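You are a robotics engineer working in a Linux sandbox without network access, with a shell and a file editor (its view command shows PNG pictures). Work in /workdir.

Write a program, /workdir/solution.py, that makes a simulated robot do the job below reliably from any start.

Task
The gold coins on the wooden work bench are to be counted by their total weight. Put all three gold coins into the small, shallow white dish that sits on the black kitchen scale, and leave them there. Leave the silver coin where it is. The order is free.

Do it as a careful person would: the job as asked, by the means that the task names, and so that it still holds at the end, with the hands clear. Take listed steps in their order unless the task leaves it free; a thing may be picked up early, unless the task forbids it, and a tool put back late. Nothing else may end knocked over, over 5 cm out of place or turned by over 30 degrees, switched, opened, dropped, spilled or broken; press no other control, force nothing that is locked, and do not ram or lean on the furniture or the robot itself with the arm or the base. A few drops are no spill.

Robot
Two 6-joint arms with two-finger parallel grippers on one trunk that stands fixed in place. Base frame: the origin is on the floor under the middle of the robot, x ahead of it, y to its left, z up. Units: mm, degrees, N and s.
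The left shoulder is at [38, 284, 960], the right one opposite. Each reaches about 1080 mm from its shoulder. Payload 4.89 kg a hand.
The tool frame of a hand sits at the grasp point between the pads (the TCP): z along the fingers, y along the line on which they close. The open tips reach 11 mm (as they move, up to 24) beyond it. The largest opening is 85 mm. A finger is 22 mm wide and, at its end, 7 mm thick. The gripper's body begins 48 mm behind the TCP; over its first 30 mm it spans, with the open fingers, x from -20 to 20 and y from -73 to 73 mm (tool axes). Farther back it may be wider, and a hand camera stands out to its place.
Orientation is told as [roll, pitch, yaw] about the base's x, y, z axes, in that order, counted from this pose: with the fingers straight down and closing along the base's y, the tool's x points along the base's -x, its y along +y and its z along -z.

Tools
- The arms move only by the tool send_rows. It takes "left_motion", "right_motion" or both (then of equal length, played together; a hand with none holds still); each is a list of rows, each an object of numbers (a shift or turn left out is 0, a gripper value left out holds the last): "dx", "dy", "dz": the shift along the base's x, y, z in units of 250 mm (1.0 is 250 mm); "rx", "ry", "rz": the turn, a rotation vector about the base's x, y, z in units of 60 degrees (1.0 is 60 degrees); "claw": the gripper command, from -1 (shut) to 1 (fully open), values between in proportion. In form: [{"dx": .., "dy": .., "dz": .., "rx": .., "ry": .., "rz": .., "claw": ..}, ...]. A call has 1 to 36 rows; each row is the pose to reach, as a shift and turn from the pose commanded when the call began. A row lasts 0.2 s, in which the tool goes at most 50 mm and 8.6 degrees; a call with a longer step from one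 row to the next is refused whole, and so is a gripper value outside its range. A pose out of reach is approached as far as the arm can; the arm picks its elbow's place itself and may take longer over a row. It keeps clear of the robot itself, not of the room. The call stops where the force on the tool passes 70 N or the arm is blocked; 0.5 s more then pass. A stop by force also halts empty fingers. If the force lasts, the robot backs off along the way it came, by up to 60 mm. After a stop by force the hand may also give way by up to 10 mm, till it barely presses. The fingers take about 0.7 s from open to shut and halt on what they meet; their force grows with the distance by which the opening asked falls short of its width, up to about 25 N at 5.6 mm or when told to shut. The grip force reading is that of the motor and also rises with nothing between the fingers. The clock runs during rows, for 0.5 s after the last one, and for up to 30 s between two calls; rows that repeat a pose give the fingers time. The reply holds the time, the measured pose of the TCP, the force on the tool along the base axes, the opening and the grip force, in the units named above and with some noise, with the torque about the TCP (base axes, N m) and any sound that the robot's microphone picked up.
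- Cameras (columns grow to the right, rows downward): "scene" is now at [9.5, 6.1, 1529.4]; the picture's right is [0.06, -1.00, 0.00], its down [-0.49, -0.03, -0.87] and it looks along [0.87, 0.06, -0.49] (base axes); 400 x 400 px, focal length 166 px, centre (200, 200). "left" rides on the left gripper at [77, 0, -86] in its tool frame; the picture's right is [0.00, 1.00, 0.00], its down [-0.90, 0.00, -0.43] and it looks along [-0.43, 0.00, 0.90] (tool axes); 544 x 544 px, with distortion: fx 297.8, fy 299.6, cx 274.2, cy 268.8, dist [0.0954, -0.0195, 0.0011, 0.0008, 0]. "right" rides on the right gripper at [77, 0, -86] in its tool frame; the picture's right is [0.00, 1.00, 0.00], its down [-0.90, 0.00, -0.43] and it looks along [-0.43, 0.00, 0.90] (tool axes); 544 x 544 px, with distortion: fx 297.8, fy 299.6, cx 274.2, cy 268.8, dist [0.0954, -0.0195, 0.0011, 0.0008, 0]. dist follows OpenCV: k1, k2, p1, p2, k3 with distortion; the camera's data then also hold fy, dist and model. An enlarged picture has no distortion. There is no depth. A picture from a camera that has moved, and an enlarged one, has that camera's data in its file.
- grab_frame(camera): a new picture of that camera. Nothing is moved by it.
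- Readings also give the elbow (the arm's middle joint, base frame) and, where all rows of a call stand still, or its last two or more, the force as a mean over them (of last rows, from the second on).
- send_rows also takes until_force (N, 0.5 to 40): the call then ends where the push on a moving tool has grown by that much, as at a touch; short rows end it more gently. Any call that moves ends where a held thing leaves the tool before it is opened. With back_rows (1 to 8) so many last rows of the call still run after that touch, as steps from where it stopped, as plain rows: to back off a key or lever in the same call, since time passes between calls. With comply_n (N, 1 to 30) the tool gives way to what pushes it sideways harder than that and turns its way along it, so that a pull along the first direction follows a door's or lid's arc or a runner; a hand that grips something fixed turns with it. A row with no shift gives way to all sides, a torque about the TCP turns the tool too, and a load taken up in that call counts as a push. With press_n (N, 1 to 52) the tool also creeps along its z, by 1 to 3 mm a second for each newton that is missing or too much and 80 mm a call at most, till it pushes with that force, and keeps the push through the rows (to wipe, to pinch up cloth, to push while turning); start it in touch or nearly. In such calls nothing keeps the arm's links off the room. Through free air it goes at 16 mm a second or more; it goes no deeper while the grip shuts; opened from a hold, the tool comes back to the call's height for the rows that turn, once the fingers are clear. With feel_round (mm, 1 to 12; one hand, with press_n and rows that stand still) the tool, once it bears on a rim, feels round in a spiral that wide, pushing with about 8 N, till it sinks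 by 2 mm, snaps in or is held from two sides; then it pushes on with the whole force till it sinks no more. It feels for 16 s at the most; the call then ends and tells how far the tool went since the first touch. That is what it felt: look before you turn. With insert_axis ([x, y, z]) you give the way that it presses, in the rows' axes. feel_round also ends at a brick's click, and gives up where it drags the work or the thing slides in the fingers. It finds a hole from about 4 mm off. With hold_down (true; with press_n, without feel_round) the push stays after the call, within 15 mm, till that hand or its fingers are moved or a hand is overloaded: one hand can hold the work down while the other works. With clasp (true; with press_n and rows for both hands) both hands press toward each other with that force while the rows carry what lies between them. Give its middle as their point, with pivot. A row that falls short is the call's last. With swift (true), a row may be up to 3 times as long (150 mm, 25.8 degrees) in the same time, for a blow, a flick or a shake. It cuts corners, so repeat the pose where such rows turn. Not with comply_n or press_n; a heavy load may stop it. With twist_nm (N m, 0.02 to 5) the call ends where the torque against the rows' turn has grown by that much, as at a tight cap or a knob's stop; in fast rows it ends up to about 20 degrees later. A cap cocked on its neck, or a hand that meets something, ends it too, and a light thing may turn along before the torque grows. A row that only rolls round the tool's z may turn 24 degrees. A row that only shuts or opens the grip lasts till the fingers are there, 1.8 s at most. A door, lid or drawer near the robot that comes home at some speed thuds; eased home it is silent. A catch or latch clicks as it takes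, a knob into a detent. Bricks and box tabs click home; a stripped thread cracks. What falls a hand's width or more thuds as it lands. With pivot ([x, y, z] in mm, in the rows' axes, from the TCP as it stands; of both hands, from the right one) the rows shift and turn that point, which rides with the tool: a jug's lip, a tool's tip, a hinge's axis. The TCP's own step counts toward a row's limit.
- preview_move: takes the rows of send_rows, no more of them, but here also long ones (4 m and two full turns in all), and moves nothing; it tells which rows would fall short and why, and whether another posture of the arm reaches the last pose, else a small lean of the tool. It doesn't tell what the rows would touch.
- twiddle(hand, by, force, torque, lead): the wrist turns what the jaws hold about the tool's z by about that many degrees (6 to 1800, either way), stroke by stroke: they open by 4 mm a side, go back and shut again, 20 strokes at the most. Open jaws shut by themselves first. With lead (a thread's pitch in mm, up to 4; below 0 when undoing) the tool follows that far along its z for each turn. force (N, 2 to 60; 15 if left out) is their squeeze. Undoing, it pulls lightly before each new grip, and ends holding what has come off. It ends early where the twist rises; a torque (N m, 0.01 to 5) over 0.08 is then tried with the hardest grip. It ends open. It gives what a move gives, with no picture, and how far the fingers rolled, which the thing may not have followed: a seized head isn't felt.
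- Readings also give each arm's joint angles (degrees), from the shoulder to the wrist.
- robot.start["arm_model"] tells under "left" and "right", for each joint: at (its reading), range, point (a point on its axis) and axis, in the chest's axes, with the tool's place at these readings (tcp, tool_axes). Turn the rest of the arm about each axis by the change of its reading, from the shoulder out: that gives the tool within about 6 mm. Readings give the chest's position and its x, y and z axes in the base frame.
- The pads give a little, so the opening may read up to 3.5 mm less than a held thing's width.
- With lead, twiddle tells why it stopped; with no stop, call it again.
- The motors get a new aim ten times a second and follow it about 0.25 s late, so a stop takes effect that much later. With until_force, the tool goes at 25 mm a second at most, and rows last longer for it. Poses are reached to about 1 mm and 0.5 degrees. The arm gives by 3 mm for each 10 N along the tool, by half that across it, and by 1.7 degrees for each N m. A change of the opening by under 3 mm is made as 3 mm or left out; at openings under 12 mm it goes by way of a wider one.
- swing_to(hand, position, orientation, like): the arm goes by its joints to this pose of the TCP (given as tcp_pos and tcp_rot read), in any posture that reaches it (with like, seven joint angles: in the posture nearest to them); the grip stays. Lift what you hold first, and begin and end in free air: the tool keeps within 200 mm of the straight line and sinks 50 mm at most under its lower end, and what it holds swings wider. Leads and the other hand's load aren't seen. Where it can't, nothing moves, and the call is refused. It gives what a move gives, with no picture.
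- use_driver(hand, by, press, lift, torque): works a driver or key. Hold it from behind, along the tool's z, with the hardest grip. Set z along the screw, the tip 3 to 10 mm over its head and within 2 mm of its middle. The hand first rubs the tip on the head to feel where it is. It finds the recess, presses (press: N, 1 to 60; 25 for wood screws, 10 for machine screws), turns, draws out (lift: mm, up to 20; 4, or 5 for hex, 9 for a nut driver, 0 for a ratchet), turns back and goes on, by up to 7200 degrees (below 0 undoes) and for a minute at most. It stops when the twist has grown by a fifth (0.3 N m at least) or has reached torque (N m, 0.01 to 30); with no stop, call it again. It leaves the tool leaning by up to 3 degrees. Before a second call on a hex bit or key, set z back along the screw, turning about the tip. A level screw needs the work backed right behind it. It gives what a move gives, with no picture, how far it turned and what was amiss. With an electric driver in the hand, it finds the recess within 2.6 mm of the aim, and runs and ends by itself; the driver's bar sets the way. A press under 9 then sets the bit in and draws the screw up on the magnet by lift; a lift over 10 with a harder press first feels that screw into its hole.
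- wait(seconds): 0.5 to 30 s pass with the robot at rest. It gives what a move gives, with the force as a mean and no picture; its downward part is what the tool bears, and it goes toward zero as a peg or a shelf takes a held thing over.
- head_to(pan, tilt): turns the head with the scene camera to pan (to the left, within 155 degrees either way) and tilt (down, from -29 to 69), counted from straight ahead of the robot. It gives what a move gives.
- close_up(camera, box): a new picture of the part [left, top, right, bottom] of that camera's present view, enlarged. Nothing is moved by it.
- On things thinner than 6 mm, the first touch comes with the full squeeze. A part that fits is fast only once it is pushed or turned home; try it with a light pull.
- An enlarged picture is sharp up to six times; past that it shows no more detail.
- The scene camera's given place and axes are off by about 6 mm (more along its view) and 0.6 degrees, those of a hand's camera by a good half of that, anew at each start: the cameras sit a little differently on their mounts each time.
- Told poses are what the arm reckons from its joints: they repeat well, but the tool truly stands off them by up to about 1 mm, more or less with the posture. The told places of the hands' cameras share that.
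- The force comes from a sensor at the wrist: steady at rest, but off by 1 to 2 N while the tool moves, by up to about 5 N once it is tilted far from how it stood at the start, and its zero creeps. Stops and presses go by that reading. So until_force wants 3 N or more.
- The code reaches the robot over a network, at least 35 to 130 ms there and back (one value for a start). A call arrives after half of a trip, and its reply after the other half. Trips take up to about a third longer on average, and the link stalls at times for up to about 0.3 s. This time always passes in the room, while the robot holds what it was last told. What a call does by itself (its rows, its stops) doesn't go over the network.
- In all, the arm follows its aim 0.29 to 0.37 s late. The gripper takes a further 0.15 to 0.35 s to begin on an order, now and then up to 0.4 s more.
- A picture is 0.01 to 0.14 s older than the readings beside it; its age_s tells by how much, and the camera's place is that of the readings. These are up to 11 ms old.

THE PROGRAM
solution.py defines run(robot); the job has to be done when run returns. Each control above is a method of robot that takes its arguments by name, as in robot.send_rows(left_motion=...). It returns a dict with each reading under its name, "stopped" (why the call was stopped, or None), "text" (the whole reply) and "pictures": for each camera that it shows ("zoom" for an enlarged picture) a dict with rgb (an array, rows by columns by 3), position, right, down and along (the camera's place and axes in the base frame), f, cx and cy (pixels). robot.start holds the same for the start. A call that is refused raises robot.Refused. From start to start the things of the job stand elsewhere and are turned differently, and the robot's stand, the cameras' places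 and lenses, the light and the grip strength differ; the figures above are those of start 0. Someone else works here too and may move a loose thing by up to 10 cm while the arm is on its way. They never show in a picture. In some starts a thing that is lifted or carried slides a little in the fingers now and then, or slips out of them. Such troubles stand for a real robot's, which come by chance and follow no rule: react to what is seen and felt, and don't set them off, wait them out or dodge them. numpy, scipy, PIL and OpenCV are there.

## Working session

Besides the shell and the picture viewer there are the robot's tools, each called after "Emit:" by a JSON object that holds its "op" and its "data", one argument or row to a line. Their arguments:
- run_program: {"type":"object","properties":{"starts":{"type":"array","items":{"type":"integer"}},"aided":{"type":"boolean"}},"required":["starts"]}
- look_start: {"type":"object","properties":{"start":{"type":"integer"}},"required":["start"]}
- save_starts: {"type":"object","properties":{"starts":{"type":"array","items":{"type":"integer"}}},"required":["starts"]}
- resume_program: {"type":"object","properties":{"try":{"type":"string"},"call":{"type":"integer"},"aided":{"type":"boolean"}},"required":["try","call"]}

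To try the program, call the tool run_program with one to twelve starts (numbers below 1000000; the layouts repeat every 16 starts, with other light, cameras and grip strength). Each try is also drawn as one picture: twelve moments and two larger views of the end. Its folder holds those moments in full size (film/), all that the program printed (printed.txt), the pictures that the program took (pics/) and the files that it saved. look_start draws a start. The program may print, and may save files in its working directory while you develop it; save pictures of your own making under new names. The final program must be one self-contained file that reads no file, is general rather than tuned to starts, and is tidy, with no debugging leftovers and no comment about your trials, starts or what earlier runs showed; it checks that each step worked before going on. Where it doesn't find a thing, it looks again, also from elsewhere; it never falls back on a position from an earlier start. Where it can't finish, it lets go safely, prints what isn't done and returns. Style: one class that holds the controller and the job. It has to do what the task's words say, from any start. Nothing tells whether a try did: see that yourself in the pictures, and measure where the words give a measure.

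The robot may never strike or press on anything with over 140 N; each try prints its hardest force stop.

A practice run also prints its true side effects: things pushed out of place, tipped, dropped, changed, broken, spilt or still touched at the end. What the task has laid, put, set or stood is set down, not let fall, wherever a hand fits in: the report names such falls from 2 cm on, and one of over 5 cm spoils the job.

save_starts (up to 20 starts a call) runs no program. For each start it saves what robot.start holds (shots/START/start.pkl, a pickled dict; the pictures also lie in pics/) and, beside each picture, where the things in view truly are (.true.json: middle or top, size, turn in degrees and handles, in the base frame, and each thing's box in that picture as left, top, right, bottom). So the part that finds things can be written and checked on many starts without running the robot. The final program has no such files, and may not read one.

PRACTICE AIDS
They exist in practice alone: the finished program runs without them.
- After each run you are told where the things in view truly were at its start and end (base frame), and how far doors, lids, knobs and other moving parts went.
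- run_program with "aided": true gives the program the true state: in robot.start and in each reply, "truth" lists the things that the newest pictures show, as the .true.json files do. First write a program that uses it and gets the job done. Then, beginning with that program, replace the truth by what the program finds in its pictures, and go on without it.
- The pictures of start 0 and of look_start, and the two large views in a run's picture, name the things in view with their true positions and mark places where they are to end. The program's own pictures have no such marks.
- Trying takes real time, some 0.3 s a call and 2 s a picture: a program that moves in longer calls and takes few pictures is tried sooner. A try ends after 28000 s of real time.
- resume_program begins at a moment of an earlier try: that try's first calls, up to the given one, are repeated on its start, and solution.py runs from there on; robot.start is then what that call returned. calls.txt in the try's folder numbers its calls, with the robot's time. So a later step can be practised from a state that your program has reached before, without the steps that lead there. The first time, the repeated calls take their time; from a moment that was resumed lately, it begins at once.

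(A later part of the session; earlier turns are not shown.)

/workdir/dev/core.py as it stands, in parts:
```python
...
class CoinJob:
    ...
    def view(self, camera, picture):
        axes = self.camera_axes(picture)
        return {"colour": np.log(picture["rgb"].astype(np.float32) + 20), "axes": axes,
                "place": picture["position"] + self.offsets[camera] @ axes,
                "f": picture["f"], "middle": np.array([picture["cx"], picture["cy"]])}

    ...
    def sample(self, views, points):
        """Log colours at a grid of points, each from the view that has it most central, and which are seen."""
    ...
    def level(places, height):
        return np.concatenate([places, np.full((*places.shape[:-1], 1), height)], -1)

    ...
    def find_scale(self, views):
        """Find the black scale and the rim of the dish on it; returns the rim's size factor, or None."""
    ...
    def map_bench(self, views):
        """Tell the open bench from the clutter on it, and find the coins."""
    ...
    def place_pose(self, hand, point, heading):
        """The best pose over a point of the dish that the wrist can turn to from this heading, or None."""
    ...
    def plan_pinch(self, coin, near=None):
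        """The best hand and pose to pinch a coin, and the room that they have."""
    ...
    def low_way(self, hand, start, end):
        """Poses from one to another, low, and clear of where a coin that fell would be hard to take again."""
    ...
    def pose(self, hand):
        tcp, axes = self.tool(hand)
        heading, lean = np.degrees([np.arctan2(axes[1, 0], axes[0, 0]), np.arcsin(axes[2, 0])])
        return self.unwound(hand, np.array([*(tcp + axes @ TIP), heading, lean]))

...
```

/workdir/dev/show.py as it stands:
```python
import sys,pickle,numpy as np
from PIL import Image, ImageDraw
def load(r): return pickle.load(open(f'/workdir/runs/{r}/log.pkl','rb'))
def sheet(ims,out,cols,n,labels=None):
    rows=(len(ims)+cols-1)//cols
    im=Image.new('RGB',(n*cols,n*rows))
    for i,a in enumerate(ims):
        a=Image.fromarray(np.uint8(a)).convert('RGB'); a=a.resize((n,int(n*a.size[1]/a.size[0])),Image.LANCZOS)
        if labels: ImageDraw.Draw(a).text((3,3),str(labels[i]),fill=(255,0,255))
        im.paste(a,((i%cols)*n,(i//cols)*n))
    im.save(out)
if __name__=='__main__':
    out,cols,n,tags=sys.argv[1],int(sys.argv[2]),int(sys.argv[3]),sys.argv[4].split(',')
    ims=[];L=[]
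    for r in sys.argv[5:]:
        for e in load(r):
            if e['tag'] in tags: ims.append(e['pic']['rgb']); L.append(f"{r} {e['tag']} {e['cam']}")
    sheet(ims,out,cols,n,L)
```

```bash
cd /workdir && cat dev/motion.py
```

```text
import cv2
import numpy as np
from scipy import ndimage, optimize
from scipy.spatial.transform import Rotation

HANDS = ("left", "right")
INWARD = {"left": -1.0, "right": 1.0}
UP = np.array([0.0, 0.0, 1.0])
TOOL_DOWN = np.diag([-1.0, 1.0, -1.0])
COIN_RADIUS, COIN_HEIGHT = 12.5, 2.0
DISH_RADIUS, DISH_HEIGHT, DISH_FLOOR = 42.0, 24.0, 4.0
SCALE_SIZE, SCALE_HEIGHT = (220.0, 170.0), 18.0
TIP = np.array([-11.0, 0.0, 23.4])
PINCH_LEANS = (60.0, 57.0, 54.0)
PLACE_LEAN = 50.0
PINCH_SETBACK = 1.2
OPEN_GAP, RELEASE_GAP = 34.0, 29.5
TOUCH_FORCE = 3.0
MAP_ORIGIN, MAP_SHAPE, MAP_CELL = np.array([400.0, -750.0]), (400, 750), 2.0
HAND_BALLS = np.array(
    [(x, side * y, z, r) for side in (-1, 1) for x, y, z, r in
     [(-6, 20, 18.4, 7), (6, 20, 18.4, 7), (0, 23, 2, 14), (0, 28, -22, 22), (0, 42, -55, 26)]]
    + [(-5, 0, 32, 3), (0, 0, -85, 40), (0, 0, -130, 40), (0, 0, -180, 42), (0, 0, -260, 47), (77, 0, -95, 38)],
    float)


class CoinJob:
    def __init__(self, robot):
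        self.robot = robot
        self.state = robot.start
        self.arms = {hand: self.arm_sizes(hand) for hand in HANDS}
        self.bench = 800.0
        self.levels = []
        self.active = None

    def arm_sizes(self, hand):
        model = self.state["arm_model"][hand]
        point, axis = np.array(model["point"]), np.array(model["axis"])
        tool_z = np.array(model["tool_axes"])[:, 2]
        span = lambda i, j: np.linalg.norm(np.cross(point[j] - point[i], axis[1]))
        return {"base": point[0] + self.state["chest position"], "upper": span(1, 3), "fore": span(3, 4),
                "offset": abs((point[5] - point[0]) @ axis[1]), "wrist": abs((point[6] - point[5]) @ axis[5]),
                "tool": (model["tcp"] - point[5]) @ tool_z}

    @staticmethod
    def axes(heading, lean):
        return Rotation.from_euler("yz", [-lean, heading], degrees=True).as_matrix() @ np.diag([1.0, -1.0, -1.0])

    def tool(self, hand):
        turn = Rotation.from_euler("xyz", self.state[hand + "_tcp_rot"], degrees=True)
        return np.array(self.state[hand + "_tcp_pos"], float), turn.as_matrix() @ TOOL_DOWN

    def pose(self, hand):
        tcp, axes = self.tool(hand)
        tip = tcp + axes @ TIP
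        heading = np.degrees(np.arctan2(axes[1, 0], axes[0, 0]))
        lean = np.degrees(np.arcsin(axes[2, 0]))
        plane = self.posture(hand, [*tip, heading, lean])["plane"]
        return np.array([*tip, plane + (heading - plane) % 360, lean])

    def posture(self, hand, pose):
        arm, axes = self.arms[hand], self.axes(*pose[3:])
        tcp = pose[:3] - axes @ TIP
        centre = tcp - arm["tool"] * axes[:, 2]
        out = (centre - arm["base"])[:2]
        plane = np.arctan2(out[1], out[0]) - INWARD[hand] * np.arcsin(min(1.0, arm["offset"] / np.hypot(*out)))
        across = np.array([-np.sin(plane), np.cos(plane), 0.0])
        link = np.cross(axes[:, 2], across)
        link /= np.linalg.norm(link)
        knee = centre - arm["wrist"] * link
        inward = INWARD[hand] * across
        forearm_end = knee - arm["offset"] * inward
        balls = [(*(knee - 22 * link), 47), (*(knee + 55 * link), 42), (*(knee - 65 * inward), 42),
                 (*(forearm_end - 12 * inward), 48)]
        balls = np.vstack([np.column_stack([tcp + HAND_BALLS[:, :3] @ axes.T, HAND_BALLS[:, 3]]), balls])
        return {"plane": np.degrees(plane), "balls": balls,
                "stretch": np.linalg.norm(forearm_end - arm["base"]) / (arm["upper"] + arm["fore"]),
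                "roll": np.degrees(np.arccos(np.clip(-link @ axes[:, 0], -1, 1))),
                "outboard": np.max(-INWARD[hand] * balls[:, 1] + balls[:, 3]) - abs(arm["base"][1]),
                "crossing": np.max(INWARD[hand] * balls[:, 1] + balls[:, 3])}

    def reaches(self, hand, pose):
        posture = self.posture(hand, pose)
        return 0.3 < posture["stretch"] < 0.985 and posture["roll"] < 168 and posture["outboard"] < 210

    def move(self, hand, targets, step=40.0, gap=None, **options):
        path = [self.pose(hand)]
        for target in np.atleast_2d(np.array(targets, float)):
            change = target - path[-1]
            turn = np.hypot(*change[3:])
            count = max(1, int(np.ceil(max((np.linalg.norm(change[:3]) + 0.45 * turn) / step, turn / 7.5))))
            path += list(np.linspace(path[-1], target, count + 1)[1:])
        for first in range(1, len(path), 22):
            tcp, axes = self.tool(hand)
            rows = []
            for pose in path[first:first + 22]:
                aim = self.axes(*pose[3:])
                shift = (pose[:3] - aim @ TIP - tcp) / 250
                turn = Rotation.from_matrix(aim @ axes.T).as_rotvec(degrees=True) / 60
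                rows.append(dict(zip(("dx", "dy", "dz", "rx", "ry", "rz"), map(float, [*shift, *turn]))))
            if gap is not None:
                rows[0]["claw"] = gap / 42.5 - 1
            self.state = self.robot.send_rows(**{hand + "_motion": rows}, **options)
            if self.state["stopped"]:
                return False
        return True

    def shift(self, hand, by, **options):
        return self.move(hand, self.pose(hand) + [*by, 0, 0], **options)

    def grip(self, hand, gap):
        self.state = self.robot.send_rows(**{hand + "_motion": [{"claw": gap / 42.5 - 1}] * 3})

    def holds_coin(self, hand):
        return abs(self.state[hand + "_finger_gap"] - 2 * COIN_RADIUS) < 3 and self.state[hand + "_finger_force"] > 5

    def touch_down(self, hand, pose, depth):
        return not self.move(hand, pose - [0, 0, depth, 0, 0], step=1.0, until_force=TOUCH_FORCE)

    def home(self, hand, heading=180.0):
        return np.array([480.0, -INWARD[hand] * 400, self.bench + 280, heading, 0.0])

    def travel(self, hand, target, gap=None):
        now = self.pose(hand)
        height = self.bench + 125
        way = [np.array([*now[:2], max(now[2], height), *now[3:]])]
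        if abs(target[3] - now[3]) > 80:
            way += [self.home(hand, np.clip(now[3], 50, 310)), self.home(hand, np.clip(target[3], 50, 310))]
        way += [np.array([*target[:2], max(target[2], height), *target[3:]]), target]
        return self.move(hand, way, gap=gap)

    def use(self, hand):
        if self.active not in (None, hand):
            self.travel(self.active, self.home(self.active))
        self.active = hand

    def clearance(self, balls, above):
        cells = ((balls[:, :2] - MAP_ORIGIN) / MAP_CELL).T
        room = np.inf
        for top, distance in self.levels:
            if top > above + 1:
                beside = ndimage.map_coordinates(distance, cells, order=1, mode="nearest")
                room = min(room, np.min(np.hypot(beside, np.maximum(balls[:, 2] - top, 0)) - balls[:, 3]))
        return room

    def poses_at(self, hand, point, lean):
        towards = point[:2] - self.arms[hand]["base"][:2]
        bearing = np.degrees(np.arctan2(towards[1], towards[0]))
        for heading in bearing + np.arange(-110.0, 111.0, 5.0):
            pose = np.array([*point, heading, lean])
            plane = self.posture(hand, pose)["plane"]
            pose[3] = plane + (heading - plane) % 360
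            if self.reaches(hand, pose):
                yield pose

    def place_pose(self, hand, point, like):
        options = [pose for pose in self.poses_at(hand, point, PLACE_LEAN) if (pose[3] > 180) == (like > 180)
                   and self.reaches(hand, pose + [0, 0, 100, 0, 0])]
        def cost(pose):
            posture = self.posture(hand, pose)
            return (abs(pose[3] - like) / 40 + max(0, posture["stretch"] - 0.93) * 40 + max(0, posture["roll"] - 150) / 10
                    + max(0, 25 - self.clearance(posture["balls"], self.dish[2])) / 5)
        return min(options, key=cost, default=None)

    def plan_pinch(self, coin, hands=HANDS):
        best = (-np.inf, None, None, None)
        for hand in hands:
            delivers = {side: self.place_pose(hand, self.dish, 180 + 130 * side) is not None for side in (-1, 1)}
            for lean in PINCH_LEANS:
                for pose in self.poses_at(hand, coin, lean):
                    posture = self.posture(hand, pose)
                    balls = posture["balls"]
                    wrist = np.min(balls[-4:, 2] - balls[-4:, 3]) - self.bench
                    if wrist < 12:
                        continue
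                    room = self.clearance(balls, coin[2])
                    aside = abs((pose[3] + 180) % 360 - 180)
                    score = (min(room, 14) + min(wrist, 25) / 5 + (lean - 60) / 1.5 - max(0, aside - 45) / 8
                             - max(0, posture["outboard"] - 140) / 12 - max(0, posture["stretch"] - 0.93) * 60
                             - max(0, posture["crossing"] - 150) / 20 - 12 * (not delivers[1 if pose[3] > 180 else -1]) + 2 * (hand == self.active) - 1.5 * (pose[3] > 180))
                    if score > best[0]:
                        best = (score, hand, pose, room)
        return best[1:]

    def low_way(self, hand, start, end):
        count = int(max(np.linalg.norm((end - start)[:2]) / 15, abs(end[3] - start[3]) / 4, 4)) + 1
        way = np.linspace(start, end, count)
        way[:, 2] = start[2]
        for pose in way:
            while self.clearance(self.posture(hand, pose)["balls"], self.bench) < 8 and pose[2] < self.bench + 150:
                pose[2] += 3
        way[:, 2] = ndimage.maximum_filter1d(way[:, 2], 3)
        return way
```

```bash
cd /workdir && cat > dev/t_plan.py <<'EOF'
import sys,time; sys.path.insert(0,'/workdir/dev')
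from show import *
import glob,json
from core import *
np.set_printoptions(suppress=True,precision=1,linewidth=170)
def mapped(r):
    n=int(r.split('start')[1]); log=load(r.split('/')[-1])
    class R: start=pickle.load(open(f'/workdir/shots/{n%16}/start.pkl','rb'))
    j=CoinJob(R)
    T=json.load(open(f'/workdir/shots/{n%16}/pics/000_scene.true.json'))['things']; D=np.array([t['top'] for t in T if t['name']=='cake dish'][0])+[0,0,20]
    es=[e for e in log if e['tag']=='scenezoom'][:3]
    V=[j.view('scene',e['pic']) for e in es]; j.find_scale(V)
    ray=np.append(j.dish,j.rim_height)-V[0]['place']
    to=D-V[0]['place']; j.offsets['scene']+=V[0]['axes']@(to-ray*np.linalg.norm(to)/np.linalg.norm(ray))
    V=[j.view('scene',e['pic']) for e in es]; j.find_scale(V); j.map_bench(V)
    return n,j,V
RUNS=sorted(glob.glob('/workdir/runs/01[01]_*'))
if __name__=='__main__':
  for r in RUNS:
    n,j,V=mapped(r)
    print(n,'dish',j.dish,'silver',np.array(j.silver).round().tolist())
    for c in j.gold:
        t=time.time(); h,p,room=j.plan_pinch(c); t1=time.time()-t
        if h is None: print('  NONE',c); continue
        pl=j.place_pose(h,np.append(j.dish,822),p[3]); w=j.low_way(h,p+[0,0,14,0,0],pl)
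        print('  ',c[:2],h[0],p[3:],f'room {room:.0f}',pl[3:],len(w),f'len {np.linalg.norm(np.diff(w[:,:2],axis=0),axis=1).sum():.0f}/{np.linalg.norm(c[:2]-j.dish):.0f} z',w[:,2].max(),f'btn {np.linalg.norm(w[:,:2]-j.button,axis=1).min():.0f} t {t1:.1f} {time.time()-t:.1f}')
EOF
python3 dev/t_plan.py; nproc
```

```text
0 dish [808.  -0.] silver [[732.0, 276.0], [818.0, 592.0], [810.0, 566.0], [804.0, 540.0], [878.0, 564.0]]
   [ 885.5 -233.4] r [310.  60.] room 22 [310.  50.] 15 len 247/246 z 856.0 btn 117 t 0.1 0.2
   [ 749.9 -135.6] r [65. 60.] room 29 [65. 50.] 10 len 155/148 z 856.0 btn 55 t 0.2 0.2
   [815.7 149.6] l [300.  60.] room 38 [300.  50.] 10 len 149/150 z 856.0 btn 119 t 0.2 0.2
12 dish [870. 203.] silver [[796.0, 480.0]]
   [686.1  57.8] l [40. 60.] room 71 [40. 50.] 17 len 274/234 z 856.0 btn 74 t 0.1 0.2
   [845.6 -49.9] r [320.  60.] room 58 [360.  50.] 16 len 255/254 z 856.0 btn 103 t 0.1 0.2
   [799.8 331.1] l [340.  54.] room 15 [320.  50.] 10 len 150/146 z 856.0 btn 116 t 0.1 0.1
2 dish [870. 149.] silver [[792.0, 424.0]]
   [871.5 -97.7] r [315.  60.] room 37 [355.  50.] 15 len 251/247 z 856.0 btn 88 t 0.1 0.2
   [743.9 -63.8] r [320.  60.] room 42 [355.  50.] 16 len 255/247 z 856.0 btn 87 t 0.1 0.2
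   [737.9 386.9] l [60. 60.] room 36 [60. 50.] 17 len 276/272 z 856.0 btn 114 t 0.1 0.1
7 dish [920.  -99.1] silver [[702.0, 564.0], [838.0, 172.0], [848.0, 608.0]]
   [ 873.5 -376.9] r [300.  60.] room 39 [315.  50.] 17 len 283/282 z 856.0 btn 87 t 0.1 0.1
   [ 745.9 -335. ] r [305.  60.] room 73 [315.  50.] 18 len 295/293 z 856.0 btn 63 t 0.1 0.2
   [735.9 131.6] l [45. 60.] room 78 [10. 50.] 19 len 319/295 z 856.0 btn 100 t 0.1 0.2
17 dish [920. -71.] silver [[844.0, 200.0]]
   [ 819.7 -269.2] r [310.  60.] room 24 [320.  50.] 14 len 228/222 z 856.0 btn 89 t 0.1 0.2
   [ 913.4 -349. ] r [300.  60.] room 30 [320.  50.] 17 len 282/278 z 856.0 btn 89 t 0.1 0.1
   [807.7  65.8] r [350.  57.] room 23 [340.  50.] 12 len 183/177 z 856.0 btn 101 t 0.1 0.2
19 dish [ 870. -139.] silver [[794.0, 130.0], [668.0, 560.0]]
   [799.7  53.8] l [40. 60.] room 22 [ 5. 50.] 13 len 207/205 z 856.0 btn 120 t 0.1 0.2
   [ 891.5 -400.9] r [300.  60.] room 33 [300.  50.] 16 len 264/263 z 856.0 btn 111 t 0.1 0.1
   [ 737.9 -319.1] r [310.  60.] room 15 [310.  50.] 15 len 239/223 z 856.0 btn 89 t 0.1 0.2
20 dish [752.  50.] silver [[678.0, 324.0], [768.0, 610.0], [740.0, 596.0]]
   [ 783.8 -207.4] r [315.  60.] room 47 [315.  50.] 16 len 261/259 z 856.0 btn 106 t 0.1 0.2
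   [739.9 273.2] l [50. 60.] room 37 [50. 50.] 14 len 224/224 z 856.0 btn 120 t 0.1 0.2
   [ 612.3 -111.7] r [315.  60.] room 15 [315.  50.] 14 len 218/214 z 856.0 btn 64 t 0.2 0.2
21 dish [920.   7.] silver [[846.0, 280.0], [720.0, 602.0]]
   [ 857.6 -221.4] r [310.  60.] room 46 [335.  50.] 15 len 241/237 z 856.0 btn 71 t 0.1 0.2
   [732.  -47.8] r [325.  60.] room 34 [335.  50.] 14 len 226/196 z 856.0 btn 56 t 0.1 0.2
   [757.9 133.7] l [45. 60.] room 23 [25. 50.] 13 len 209/206 z 856.0 btn 102 t 0.1 0.2
22 dish [870. -27.] silver [[790.0, 244.0]]
   [ 879.6 -289.2] r [305.  60.] room 55 [315.  50.] 16 len 263/262 z 856.0 btn 110 t 0.1 0.1
   [ 742.  -207.4] r [315.  60.] room 16 [315.  50.] 14 len 222/221 z 856.0 btn 66 t 0.1 0.2
   [682.1 179.5] l [45. 60.] room 69 [35. 50.] 18 len 288/279 z 856.0 btn 122 t 0.2 0.2
24 dish [870.  17.] silver [[790.0, 288.0]]
   [ 684.1 -233.3] r [315.  60.] room 98 [325.  50.] 20 len 335/312 z 856.0 btn 87 t 0.2 0.2
   [ 851.6 -327.1] r [305.  60.] room 41 [325.  50.] 21 len 345/345 z 856.0 btn 102 t 0.1 0.2
   [714.  133.6] l [45. 60.] room 16 [45. 50.] 13 len 202/195 z 856.0 btn 84 t 0.1 0.2
25 dish [798.  50.] silver [[724.0, 324.0], [670.0, 568.0], [694.0, 576.0]]
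   [ 732.  -239.3] r [315.  60.] room 19 [315.  50.] 18 len 302/297 z 856.0 btn 109 t 0.2 0.2
   [ 712.  -153.6] r [315.  60.] room 29 [315.  50.] 14 len 229/221 z 856.0 btn 56 t 0.2 0.2
   [668.2 197.5] l [30. 57.] room 16 [30. 50.] 13 len 211/196 z 856.0 btn 102 t 0.2 0.2
26 dish [920.  38.] silver [[842.0, 310.0]]
   [ 897.4 -263.3] r [310.  60.] room 42 [345.  50.] 19 len 309/302 z 856.0 btn 88 t 0.1 0.1
   [ 751.9 -211.4] r [315.  60.] room 87 [345.  50.] 19 len 311/301 z 856.0 btn 88 t 0.1 0.2
   [849.6 221.4] l [45. 60.] room 14 [35. 50.] 13 len 206/196 z 856.0 btn 115 t 0.1 0.2
27 dish [920. 153.] silver [[840.0, 422.0], [856.0, 602.0], [920.0, 604.0]]
   [ 921.4 -193.4] r [310.  60.] room 90 [360.  50.] 23 len 386/346 z 856.0 btn 62 t 0.1 0.2
   [721.9 255.3] l [45. 60.] room 49 [45. 50.] 14 len 223/223 z 856.0 btn 102 t 0.2 0.2
   [899.4   2. ] l [25. 57.] room 35 [25. 50.] 10 len 152/152 z 856.0 btn 96 t 0.1 0.2
29 dish [870.  76.] silver [[800.0, 350.0]]
   [ 831.6 -265.3] r [310.  60.] room 19 [335.  50.] 21 len 346/343 z 856.0 btn 105 t 0.1 0.2
   [ 817.7 -177.5] r [315.  60.] room 54 [335.  50.] 16 len 259/259 z 856.0 btn 92 t 0.1 0.2
   [706.  205.4] l [45. 60.] room 26 [45. 50.] 14 len 217/209 z 856.0 btn 100 t 0.1 0.2
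30 dish [870. 131.] silver [[790.0, 402.0], [678.0, 560.0]]
   [ 883.6 -159.6] r [315.  60.] room 62 [350.  50.] 18 len 292/291 z 856.0 btn 109 t 0.1 0.2
   [817.7  -0. ] l [35. 60.] room 18 [35. 50.] 9 len 142/141 z 856.0 btn 70 t 0.1 0.2
   [809.8 331. ] l [55. 60.] room 25 [55. 50.] 13 len 212/209 z 856.0 btn 121 t 0.1 0.1
31 dish [870.  41.] silver [[790.0, 312.0], [720.0, 598.0]]
   [ 871.6 -113.7] r [65. 60.] room 48 [65. 50.] 10 len 154/155 z 856.0 btn 106 t 0.1 0.2
   [755.9 -79.8] r [65. 60.] room 18 [65. 50.] 13 len 201/166 z 856.0 btn 64 t 0.1 0.2
   [777.8 187.5] l [300.  60.] room 32 [300.  50.] 11 len 175/173 z 856.0 btn 114 t 0.1 0.2
2
```

```bash
cd /workdir && cat > dev/trace.py <<'EOF'


class Trace(CoinJob):
    def find_ring(self, views, guess, radius, search):
        r = super().find_ring(views, guess, radius, search)
        self.notes.append(f"{self.state['time_s']:.0f} ring r{radius} s{search} {np.round(self.last_ring,2)} {None if r is None else r[0].round(1)}")
        return r
    def calibrate(self, hand):
        was = hand in self.calibrated
        super().calibrate(hand)
        if not was: self.notes.append(f"calib {hand} {self.offsets[hand].round(1)} {self.last_fit:.2f}")
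    def survey(self):
        g = super().survey()
        self.notes.append(f"{self.state['time_s']:.0f} survey bench {self.bench:.1f} dish {self.dish.round(1)} gold {np.round(g).tolist()} in {self.in_dish}")
        return g
    def touch_down(self, hand, pose, depth):
        super().touch_down(hand, pose, depth)
        self.notes.append(f"{self.state['time_s']:.0f} touch {hand} aim {pose.round(1)} at {self.pose(hand).round(1)} {self.state['stopped']}")
    def grip(self, hand, gap):
        super().grip(hand, gap)
        self.notes.append(f"{self.state['time_s']:.0f} grip {gap} -> {self.state[hand+'_finger_gap']} at {self.pose(hand).round(1)}")
    def say(self, text):
        super().say(text); self.notes.append(f"{self.state['time_s']:.0f} SAY {text}")

def run(robot):
    np.set_printoptions(suppress=True)
    job = Trace(robot); job.notes = []
    try: job.run()
    finally: open('notes.txt','w').write('\n'.join(job.notes)+'\n')
EOF
cp solution.py dev/old_aided_solution.py; cat dev/core.py dev/trace.py > solution.py; python3 -c "import solution"
```

```text
(no output)
```

Emit:
{"op": "run_program", "data": {
  "starts": [32,33,34,35]
}}

```text
start 32: the program ran to its end; ended at 133 s after 78 calls; force stops 0; side effects: none; picture: runs/012_start32/film.png
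truly, at the start (base frame, mm): coin middle [750.0, -134.0, 801.0], turned -146.0 degrees; cake dish top [808.0, 0.0, 822.0], turned -90.0 degrees; coin middle [813.0, 149.0, 801.0], turned 116.0 degrees; coin middle [885.0, -233.0, 801.0], turned 12.0 degrees; kitchen scale tare button middle [702.0, -55.0, 819.0], slid to -0.0 (shut 0.0, open 2.0); coin middle [728.0, 270.0, 801.0], turned -90.0 degrees; sauce dish middle [808.0, 0.0, 830.0], turned -90.0 degrees; kitchen scale middle [788.0, 0.0, 809.0], turned -90.0 degrees
truly, at the end (base frame, mm): coin middle [808.0, -1.0, 823.0], turned -145.0 degrees; cake dish top [808.0, 0.0, 822.0], turned -90.0 degrees; coin middle [808.0, 1.0, 825.0], turned 117.0 degrees; coin middle [806.0, 1.0, 827.0], turned 12.0 degrees; coin middle [728.0, 270.0, 801.0], turned -90.0 degrees
truly, parts that move: kitchen scale tare button slides from 0 (shut) to 2 (open) mm: -0 at the start, -0 to -0 on the way, -0 at the end; tea spoon drawer slides from 0 (shut) to 328 (open) mm: 0 at the start, 0 to 0 on the way, 0 at the end; cup sealer power switch turns from -10 (shut) to 10 (open) degrees: -10 at the start, -10 to -10 on the way, -10 at the end; cake press lever turns from 0 (shut) to 44 (open) degrees: -0 at the start, -0 to -0 on the way, -0 at the end; pastry tool drawer slides from 0 (shut) to 328 (open) mm: 0 at the start, 0 to 0 on the way, 0 at the end; clip drawer slides from 0 (shut) to 328 (open) mm: 0 at the start, 0 to 0 on the way, 0 at the end; cup sealer lever turns from 0 (shut) to 44 (open) degrees: -0 at the start, -0 to -0 on the way, -0 at the end; sesame mill drawer slides from 0 (shut) to 74 (open) mm: 0 at the start, 0 to 0 on the way, 0 at the end
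[55 s] Set a coin down in the dish (1 of 3).
[90 s] Set a coin down in the dish (2 of 3).
[129 s] Set a coin down in the dish (3 of 3).
[133 s] Done: all three gold coins are in the dish.

start 33: the program ran to its end; ended at 113 s after 74 calls; force stops 0; side effects: none; picture: runs/012_start33/film.png
truly, at the start (base frame, mm): coin middle [819.0, -270.0, 801.0], turned 46.0 degrees; cake dish top [920.0, -71.0, 822.0], turned -90.0 degrees; coin middle [805.0, 67.0, 801.0], turned -95.0 degrees; coin middle [912.0, -351.0, 801.0], turned -70.0 degrees; coin middle [840.0, 199.0, 801.0], turned -90.0 degrees
truly, at the end (base frame, mm): coin middle [921.0, -71.0, 825.0], turned 57.0 degrees; cake dish top [920.0, -71.0, 822.0], turned -90.0 degrees; coin middle [919.0, -70.0, 823.0], turned -101.0 degrees; coin middle [920.0, -70.0, 827.0], turned -50.0 degrees
truly, parts that move: kitchen scale tare button slides from 0 (shut) to 2 (open) mm: -0 at the start, -0 to -0 on the way, -0 at the end; tea spoon drawer slides from 0 (shut) to 328 (open) mm: 0 at the start, 0 to 0 on the way, 0 at the end; cup sealer power switch turns from -10 (shut) to 10 (open) degrees: -10 at the start, -10 to -10 on the way, -10 at the end; cup sealer lever turns from 0 (shut) to 44 (open) degrees: -0 at the start, -0 to -0 on the way, -0 at the end; clip drawer slides from 0 (shut) to 328 (open) mm: 0 at the start, 0 to 0 on the way, 0 at the end; pastry tool drawer slides from 0 (shut) to 328 (open) mm: 0 at the start, 0 to 0 on the way, 0 at the end; sesame mill drawer slides from 0 (shut) to 74 (open) mm: 0 at the start, 0 to 0 on the way, 0 at the end; cake press lever turns from 0 (shut) to 44 (open) degrees: -0 at the start, -0 to -0 on the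 way, -0 at the end
[50 s] Set a coin down in the dish (1 of 3).
[79 s] Set a coin down in the dish (2 of 3).
[108 s] Set a coin down in the dish (3 of 3).
[113 s] Done: all three gold coins are in the dish.

start 34: the program ran to its end; ended at 364 s after 175 calls; force stops 0; side effects: none; picture: runs/012_start34/film.png
truly, at the start (base frame, mm): coin middle [745.0, -63.0, 801.0], turned 89.0 degrees; cake dish top [870.0, 149.0, 822.0], turned -90.0 degrees; coin middle [739.0, 386.0, 801.0], turned -34.0 degrees; coin middle [869.0, -95.0, 801.0], turned 131.0 degrees; kitchen scale tare button middle [764.0, 94.0, 819.0], slid to -0.0 (shut 0.0, open 2.0)
truly, at the end (base frame, mm): coin middle [868.0, 148.0, 825.0], turned 89.0 degrees; cake dish top [870.0, 149.0, 822.0], turned -90.0 degrees; coin middle [869.0, 150.0, 827.0], turned -33.0 degrees; coin middle [872.0, 159.0, 823.0], turned 169.0 degrees
truly, parts that move: kitchen scale tare button slides from 0 (shut) to 2 (open) mm: -0 at the start, -0 to -0 on the way, -0 at the end; tea spoon drawer slides from 0 (shut) to 328 (open) mm: 0 at the start, 0 to 0 on the way, 0 at the end; cake press lever turns from 0 (shut) to 44 (open) degrees: -0 at the start, -0 to -0 on the way, -0 at the end; pastry tool drawer slides from 0 (shut) to 328 (open) mm: 0 at the start, 0 to 0 on the way, 0 at the end; cup sealer power switch turns from -10 (shut) to 10 (open) degrees: -10 at the start, -10 to -10 on the way, -10 at the end; cup sealer lever turns from 0 (shut) to 44 (open) degrees: -0 at the start, -0 to -0 on the way, -0 at the end; sesame mill drawer slides from 0 (shut) to 74 (open) mm: 0 at the start, 0 to 0 on the way, 0 at the end; clip drawer slides from 0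 (shut) to 328 (open) mm: 0 at the start, 0 to 0 on the way, 0 at the end
[41 s] Setback: the coin slipped out of the fingers over the dish
[65 s] Setback: the coin slipped out of the fingers
[102 s] Set a coin down in the dish (1 of 3).
[130 s] Set a coin down in the dish (2 of 3).
[156 s] Setback: the coin is not where it was seen
[191 s] Setback: the coin is not where it was seen
[224 s] Setback: the coin is not where it was seen
[257 s] Setback: the coin is not where it was seen
[291 s] Setback: the coin is not where it was seen
[342 s] Slid a coin into the open.
[364 s] Not done: only 1 of the 3 gold coins are known to be in the dish.

start 35: the program ran to its end; ended at 111 s after 74 calls; force stops 0; side effects: none; picture: runs/012_start35/film.png
truly, at the start (base frame, mm): coin middle [735.0, -321.0, 801.0], turned 19.0 degrees; cake dish top [870.0, -139.0, 822.0], turned -90.0 degrees; coin middle [797.0, 56.0, 801.0], turned -157.0 degrees; coin middle [890.0, -402.0, 801.0], turned -98.0 degrees; kitchen scale tare button middle [764.0, -194.0, 819.0], slid to -0.0 (shut 0.0, open 2.0)
truly, at the end (base frame, mm): coin middle [868.0, -137.0, 825.0], turned 19.0 degrees; cake dish top [870.0, -139.0, 822.0], turned -90.0 degrees; coin middle [872.0, -139.0, 823.0], turned 167.0 degrees; coin middle [869.0, -136.0, 827.0], turned -100.0 degrees
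truly, parts that move: kitchen scale tare button slides from 0 (shut) to 2 (open) mm: -0 at the start, -0 to -0 on the way, -0 at the end; cup sealer power switch turns from -10 (shut) to 10 (open) degrees: -10 at the start, -10 to -10 on the way, -10 at the end; tea spoon drawer slides from 0 (shut) to 328 (open) mm: 0 at the start, 0 to 0 on the way, 0 at the end; cup sealer lever turns from 0 (shut) to 44 (open) degrees: -0 at the start, -0 to -0 on the way, -0 at the end; clip drawer slides from 0 (shut) to 328 (open) mm: 0 at the start, 0 to 0 on the way, 0 at the end; cake press lever turns from 0 (shut) to 44 (open) degrees: -0 at the start, -0 to -0 on the way, -0 at the end; pastry tool drawer slides from 0 (shut) to 328 (open) mm: 0 at the start, 0 to 0 on the way, 0 at the end
[46 s] Set a coin down in the dish (1 of 3).
[78 s] Set a coin down in the dish (2 of 3).
[107 s] Set a coin down in the dish (3 of 3).
[110 s] Done: all three gold coins are in the dish.
```

```bash
cd /workdir && cat runs/012_start34/notes.txt | cut -c1-220; ls runs/012_start34/pics | grep png | tr '\n' ' '
```

```text
6 ring r42.0 s100 [0.95 0.94 1.03] [878.1 151.8 842. ]
calib right [ 1.1 -0.6 -1.5] 0.28
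16 ring r42.0 s60 [0.87 0.93 0.91] [862.2 149.5 863.4]
21 ring r42.0 s100 [0.96 0.9  1.03] [869.8 148.8 842.7]
21 survey bench 800.7 dish [869.8 148.8] gold [[872.0, -96.0, 801.0], [746.0, -66.0, 801.0], [738.0, 385.0, 801.0]] in 0
26 ring r12.4 s20 [0.94 0.86 0.99] [868.9 -95.8 802.7]
33 touch right aim [869.6 -96.5 800.7 315.   60. ] at [869.7 -96.6 800.  315.2  60. ] stopped in row 11 (right hand): the force on the tool changed by as much as was asked; the commanded pose now lies on the row's line, 
33 ring r12.4 s8 [0.84 0.99 0.99] [868.4 -95.3 802.7]
35 grip 0.0 -> 24.9 at [869.5 -96.5 800.4 315.2  60. ]
40 ring r42.0 s25 [0.66 0.82 0.99] [869.7 148.4 842.7]
41 SAY Setback: the coin slipped out of the fingers over the dish
47 ring r42.0 s100 [0.95 0.92 1.03] [869.9 148.7 842.7]
47 survey bench 800.7 dish [869.9 148.7] gold [[746.0, -64.0, 801.0], [738.0, 385.0, 801.0]] in 0
52 ring r12.4 s20 [0.92 0.9  0.99] [744.8 -63.7 802.7]
60 touch right aim [745.5 -64.3 800.7 320.   60. ] at [744.6 -64.3 800.2 320.3  60.2] stopped in row 11 (right hand): the force on the tool changed by as much as was asked; the commanded pose now lies on the row's line, 
60 ring r12.4 s8 [0.9  0.99 0.99] [744.3 -63.4 802.7]
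61 grip 0.0 -> 24.3 at [744.6 -64.3 800.6 320.3  60.2]
65 SAY Setback: the coin slipped out of the fingers
70 ring r42.0 s100 [0.95 0.9  1.03] [869.8 148.8 842.7]
70 survey bench 800.7 dish [869.8 148.8] gold [[832.0, 26.0, 801.0], [738.0, 385.0, 801.0]] in 0
calib left [-0.7 -2.6 -9.4] 0.20
80 ring r12.4 s20 [0.9  0.9  0.99] [828.9  26.6 802.7]
87 touch left aim [829.7  27.1 800.7  35.   60. ] at [829.5  27.2 800.4  34.6  60.5] stopped in row 10 (left hand): the force on the tool changed by as much as was asked; the commanded pose now lies on the row's line, as
87 ring r12.4 s8 [0.87 0.99 0.99] [829.7  26.7 802.7]
90 touch left aim [830.5  27.3 800.7  35.   60. ] at [830.1  27.  800.5  35.2  59.8] stopped in row 7 (left hand): the force on the tool changed by as much as was asked; the commanded pose now lies on the row's line, as 
90 ring r12.4 s8 [0.86 0.99 0.99] [829.6  26.8 802.7]
92 grip 0.0 -> 24.9 at [830.   27.  800.9  35.1  59.8]
96 ring r42.0 s25 [0.64 0.79 1.  ] [868.5 149.9 842.7]
100 grip 29.5 -> 29.6 at [868.9 149.6 825.2  35.4  50.1]
102 SAY Set a coin down in the dish (1 of 3).
106 ring r42.0 s100 [0.95 0.9  1.03] [869.8 148.8 842.7]
106 survey bench 800.7 dish [869.8 148.8] gold [[738.0, 385.0, 801.0]] in 1
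110 ring r12.4 s20 [0.82 0.89 1.01] [737.3 385.5 802.7]
117 touch left aim [737.8 386.4 800.7  60.   60. ] at [738.5 386.1 800.3  60.3  60. ] stopped in row 9 (left hand): the force on the tool changed by as much as was asked; the commanded pose now lies on the row's line, as
117 ring r12.4 s8 [0.8  0.97 0.99] [738.1 386.  802.7]
119 grip 0.0 -> 24.9 at [738.5 386.  800.7  60.3  60. ]
124 ring r42.0 s25 [0.67 0.76 1.  ] [868.7 149.2 842.7]
129 grip 29.5 -> 29.3 at [868.7 149.7 828.3  60.6  50.1]
130 SAY Set a coin down in the dish (2 of 3).
134 ring r42.0 s100 [0.95 0.9  1.03] [869.8 148.8 842.7]
140 survey bench 800.7 dish [869.8 148.8] gold [[854.0, 52.0, 801.0]] in 2
156 ring r42.0 s15 [0.38 0.53 0.8 ] None
156 ring r12.4 s20 [0.37 0.6  0.89] [840.3  57.3 802.7]
156 SAY Setback: the coin is not where it was seen
161 ring r42.0 s100 [0.95 0.92 1.03] [869.9 148.8 842.7]
175 survey bench 800.7 dish [869.9 148.8] gold [[858.0, 52.0, 801.0]] in 2
191 ring r42.0 s15 [0.32 0.36 0.81] None
191 ring r12.4 s20 [0.38 0.5  0.87] [840.8  55.8 802.7]
191 SAY Setback: the coin is not where it was seen
195 ring r42.0 s100 [0.95 0.92 1.03] [869.9 148.9 842.7]
208 survey bench 800.7 dish [869.9 148.9] gold [[856.0, 52.0, 801.0]] in 2
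224 ring r42.0 s15 [0.32 0.51 0.77] None
224 ring r12.4 s20 [0.39 0.58 0.87] [840.5  57.1 802.7]
224 SAY Setback: the coin is not where it was seen
228 ring r42.0 s100 [0.95 0.9  1.03] [869.8 148.8 842.7]
242 survey bench 800.7 dish [869.8 148.8] gold [[860.0, 52.0, 801.0]] in 2
257 ring r42.0 s15 [0.28 0.39 0.8 ] None
257 ring r12.4 s20 [0.41 0.57 0.87] [840.6  56.3 802.7]
257 SAY Setback: the coin is not where it was seen
262 ring r42.0 s100 [0.95 0.92 1.03] [869.8 148.8 842.7]
275 survey bench 800.7 dish [869.8 148.8] gold [[852.0, 52.0, 801.0], [878.0, 52.0, 801.0]] in 1
291 ring r42.0 s15 [0.36 0.57 0.99] [871.6 149.5 842.7]
291 ring r12.4 s20 [0.35 0.6  0.9 ] [876.6  57.  802.7]
291 SAY Setback: the coin is not where it was seen
295 ring r42.0 s100 [0.95 0.92 1.03] [869.9 148.8 842.7]
310 survey bench 800.7 dish [869.9 148.8] gold [[856.0, 52.0, 801.0], [876.0, 52.0, 801.0]] in 1
327 ring r42.0 s15 [0.27 0.6  0.94] None
327 ring r12.4 s20 [0.39 0.61 1.01] [878.4  58.3 802.7]
337 touch left aim [882.4  51.4 802.7 290.   15. ] at [882.9  51.6 800.8 290.3  14.8] stopped in row 21 (left hand): the force on the tool changed by as much as was asked; the commanded pose now lies on the row's line, a
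342 SAY Slid a coin into the open.
346 ring r42.0 s100 [0.95 0.92 1.03] [869.9 148.8 842.7]
360 survey bench 800.7 dish [869.9 148.8] gold [[858.0, 52.0, 801.0]] in 1
364 SAY Not done: only 1 of the 3 gold coins are known to be in the dish.
000_left.png 000_right.png 000_scene.png 005_scene.png 006_zoom.png 007_zoom.png 008_zoom.png 012_zoom.png 013_zoom.png 016_zoom.png 017_zoom.png 018_zoom.png 020_zoom.png 021_zoom.png 027_zoom.png 032_zoom.png 037_zoom.png 038_zoom.png 039_zoom.png 042_zoom.png 043_zoom.png 048_zoom.png 054_zoom.png 055_zoom.png 056_zoom.png 060_zoom.png 061_zoom.png 062_zoom.png 068_zoom.png 071_zoom.png 076_zoom.png 084_zoom.png 085_zoom.png 086_zoom.png 088_zoom.png 089_zoom.png 094_zoom.png 099_zoom.png 107_zoom.png 108_zoom.png 109_zoom.png 111_zoom.png 117_zoom.png 118_zoom.png 120_zoom.png 121_zoom.png 122_zoom.png 127_zoom.png 133_zoom.png 134_zoom.png 136_zoom.png 137_zoom.png 138_zoom.png 143_zoom.png 148_zoom.png 149_zoom.png 151_zoom.png 152_zoom.png 153_zoom.png 158_zoom.png 163_zoom.png 164_zoom.png 167_zoom.png 168_zoom.png 169_zoom.png 173_zoom.png 178_zoom.png 179_zoom.png 181_zoom.png 182_zoom.png 183_zoom.png 188_zoom.png 193_zoom.png 194_zoom.png 202_zoom.png 203_zoom.png 204_zoom.png 209_zoom.png 
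```

View /workdir/runs/012_start34/film.png

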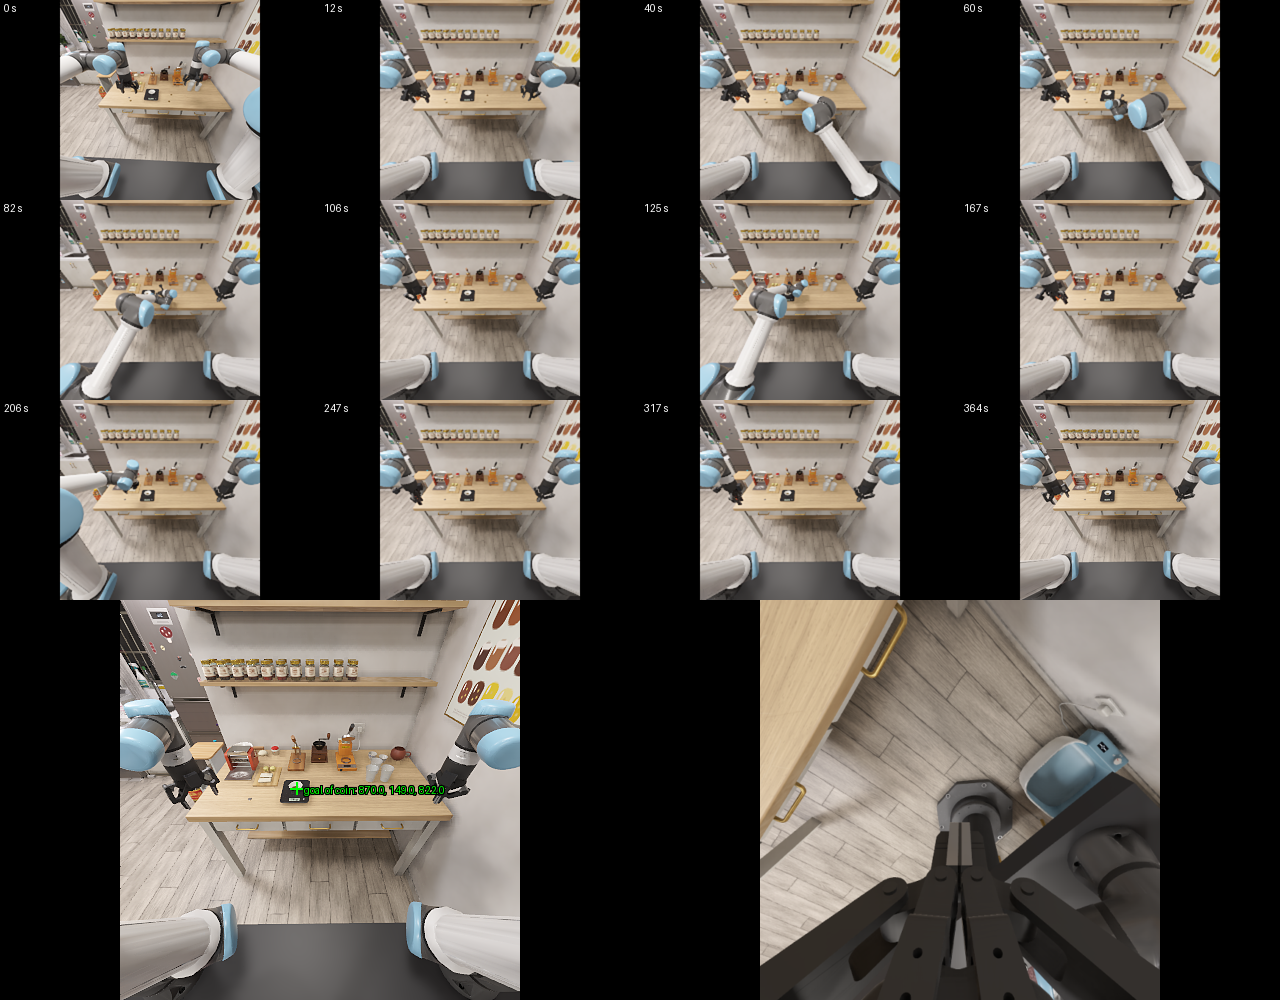

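```bash
cd /workdir && cat > dev/pics.py <<'EOF'
import sys,numpy as np
from PIL import Image
sys.path.insert(0,'/workdir/dev')
from show import sheet
# usage: pics.py out cols size run:n,n,n run:n,...
out,cols,n=sys.argv[1],int(sys.argv[2]),int(sys.argv[3]); ims=[];L=[]
import glob
for a in sys.argv[4:]:
    r,ns=a.split(':')
    for k in ns.split(','):
        f=glob.glob(f'/workdir/runs/*{r}/pics/{int(k):03d}_*.png')[0]; ims.append(np.array(Image.open(f).convert('RGB'))); L.append(f'{r} {k}')
sheet(ims,out,cols,n,L)
EOF
python3 dev/pics.py /tmp/a.png 4 330 012_start34:32,48,76,99,108,111,117,118,127,143,193,209; sed -n 25,60p runs/012_start34/calls.txt | cut -c1-200
```

```text
25 39.9 s send_rows
26 40.0 s close_up
27 41.3 s send_rows
28 46.5 s send_rows
29 47.4 s send_rows
30 47.5 s close_up
31 47.5 s close_up
32 47.5 s close_up
33 52.5 s send_rows
34 52.6 s close_up
35 52.6 s close_up
36 54.1 s send_rows
37 56.9 s send_rows
38 59.6 s send_rows
39 59.6 s close_up
40 61.3 s send_rows
41 62.6 s send_rows
42 65.2 s send_rows
43 69.8 s send_rows
44 69.9 s close_up
45 69.9 s close_up
46 70.0 s close_up
47 76.1 s send_rows
48 79.8 s send_rows
49 79.9 s close_up
50 80.0 s close_up
51 80.1 s close_up
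52 81.5 s send_rows
53 84.4 s send_rows
54 87.0 s send_rows
55 87.0 s close_up
56 88.1 s send_rows
57 90.1 s send_rows
58 90.2 s close_up
59 91.8 s send_rows
60 93.1 s send_rows
```

View /tmp/a.png

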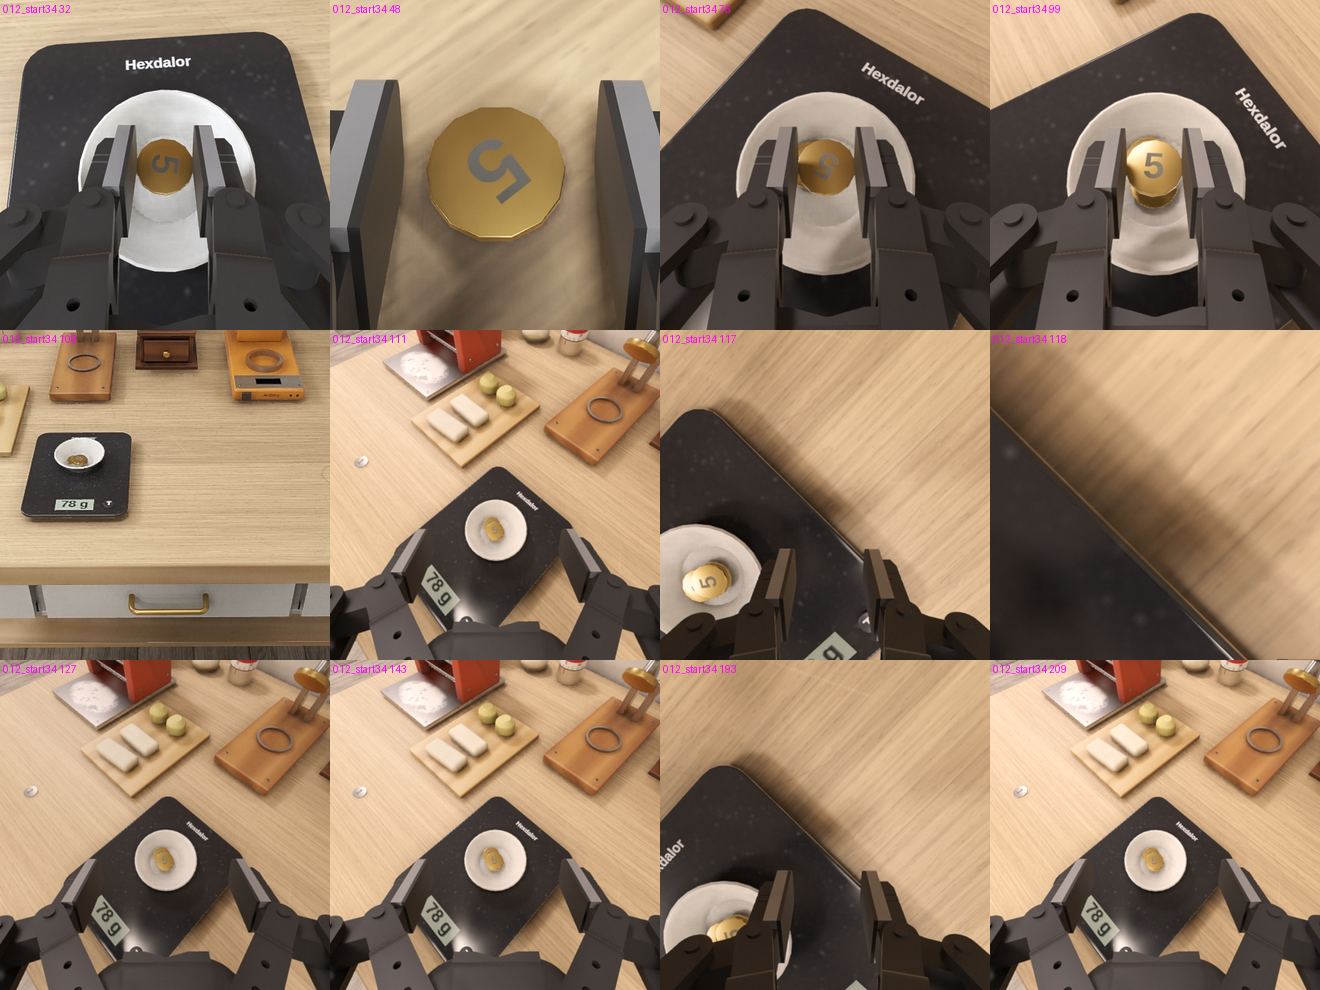

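```bash
cd /workdir && cat runs/012_start34/pics/007_zoom.json; echo; cat > dev/t_disp.py <<'EOF'
import sys; sys.path.insert(0,'/workdir/dev')
from show import *
import glob,json,os
from core import *
np.set_printoptions(suppress=True,precision=2,linewidth=170)
def pic(f):
    d=json.load(open(f[:-4]+'.json')); p={k:(np.array(v,float) if isinstance(v,list) else v) for k,v in d.items()}; p['rgb']=np.array(Image.open(f).convert('RGB')); return p
def surveys(run):
    ps=[pic(f) for f in sorted(glob.glob(run+'/pics/*_zoom.png'))]
    ps=[p for p in ps if p['position'][2]>1400]
    return [ps[i:i+3] for i in range(0,len(ps)-2,3)]
if __name__=='__main__':
  ims=[]
  for run in sorted(glob.glob('/workdir/runs/012_*')):
    n=int(run.split('start')[1])
    class R: start=pickle.load(open(f'/workdir/shots/{n%16}/start.pkl','rb'))
    j=CoinJob(R); row=[]
    for ps in surveys(run)[1:7]:
        V=[j.view('scene',p) for p in ps]; j.find_scale(V)
        g=np.stack(np.meshgrid(np.arange(-50,-120,-.5),np.arange(70,-70,-.5),indexing='ij'),-1)
        row.append(np.exp(j.sample(V,j.level(j.scale+g@j.scale_axes,818.))[0])-20)
    row+=[row[0]*0]*(6-len(row)); ims.append(np.hstack(row))
  Image.fromarray(np.uint8(np.vstack(ims).clip(0,255))).save('/tmp/a.png')
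EOF
python3 dev/t_disp.py
```

```text
{"position": [1.9, -0.1, 1509.4], "right": [-0.0005, -1.0, 0.0], "down": [-0.6696, 0.0003, -0.7427], "along": [0.7427, -0.0003, -0.6696], "f": 782.7, "cx": 204.4, "cy": 208.9, "age_s": 0.019}
```

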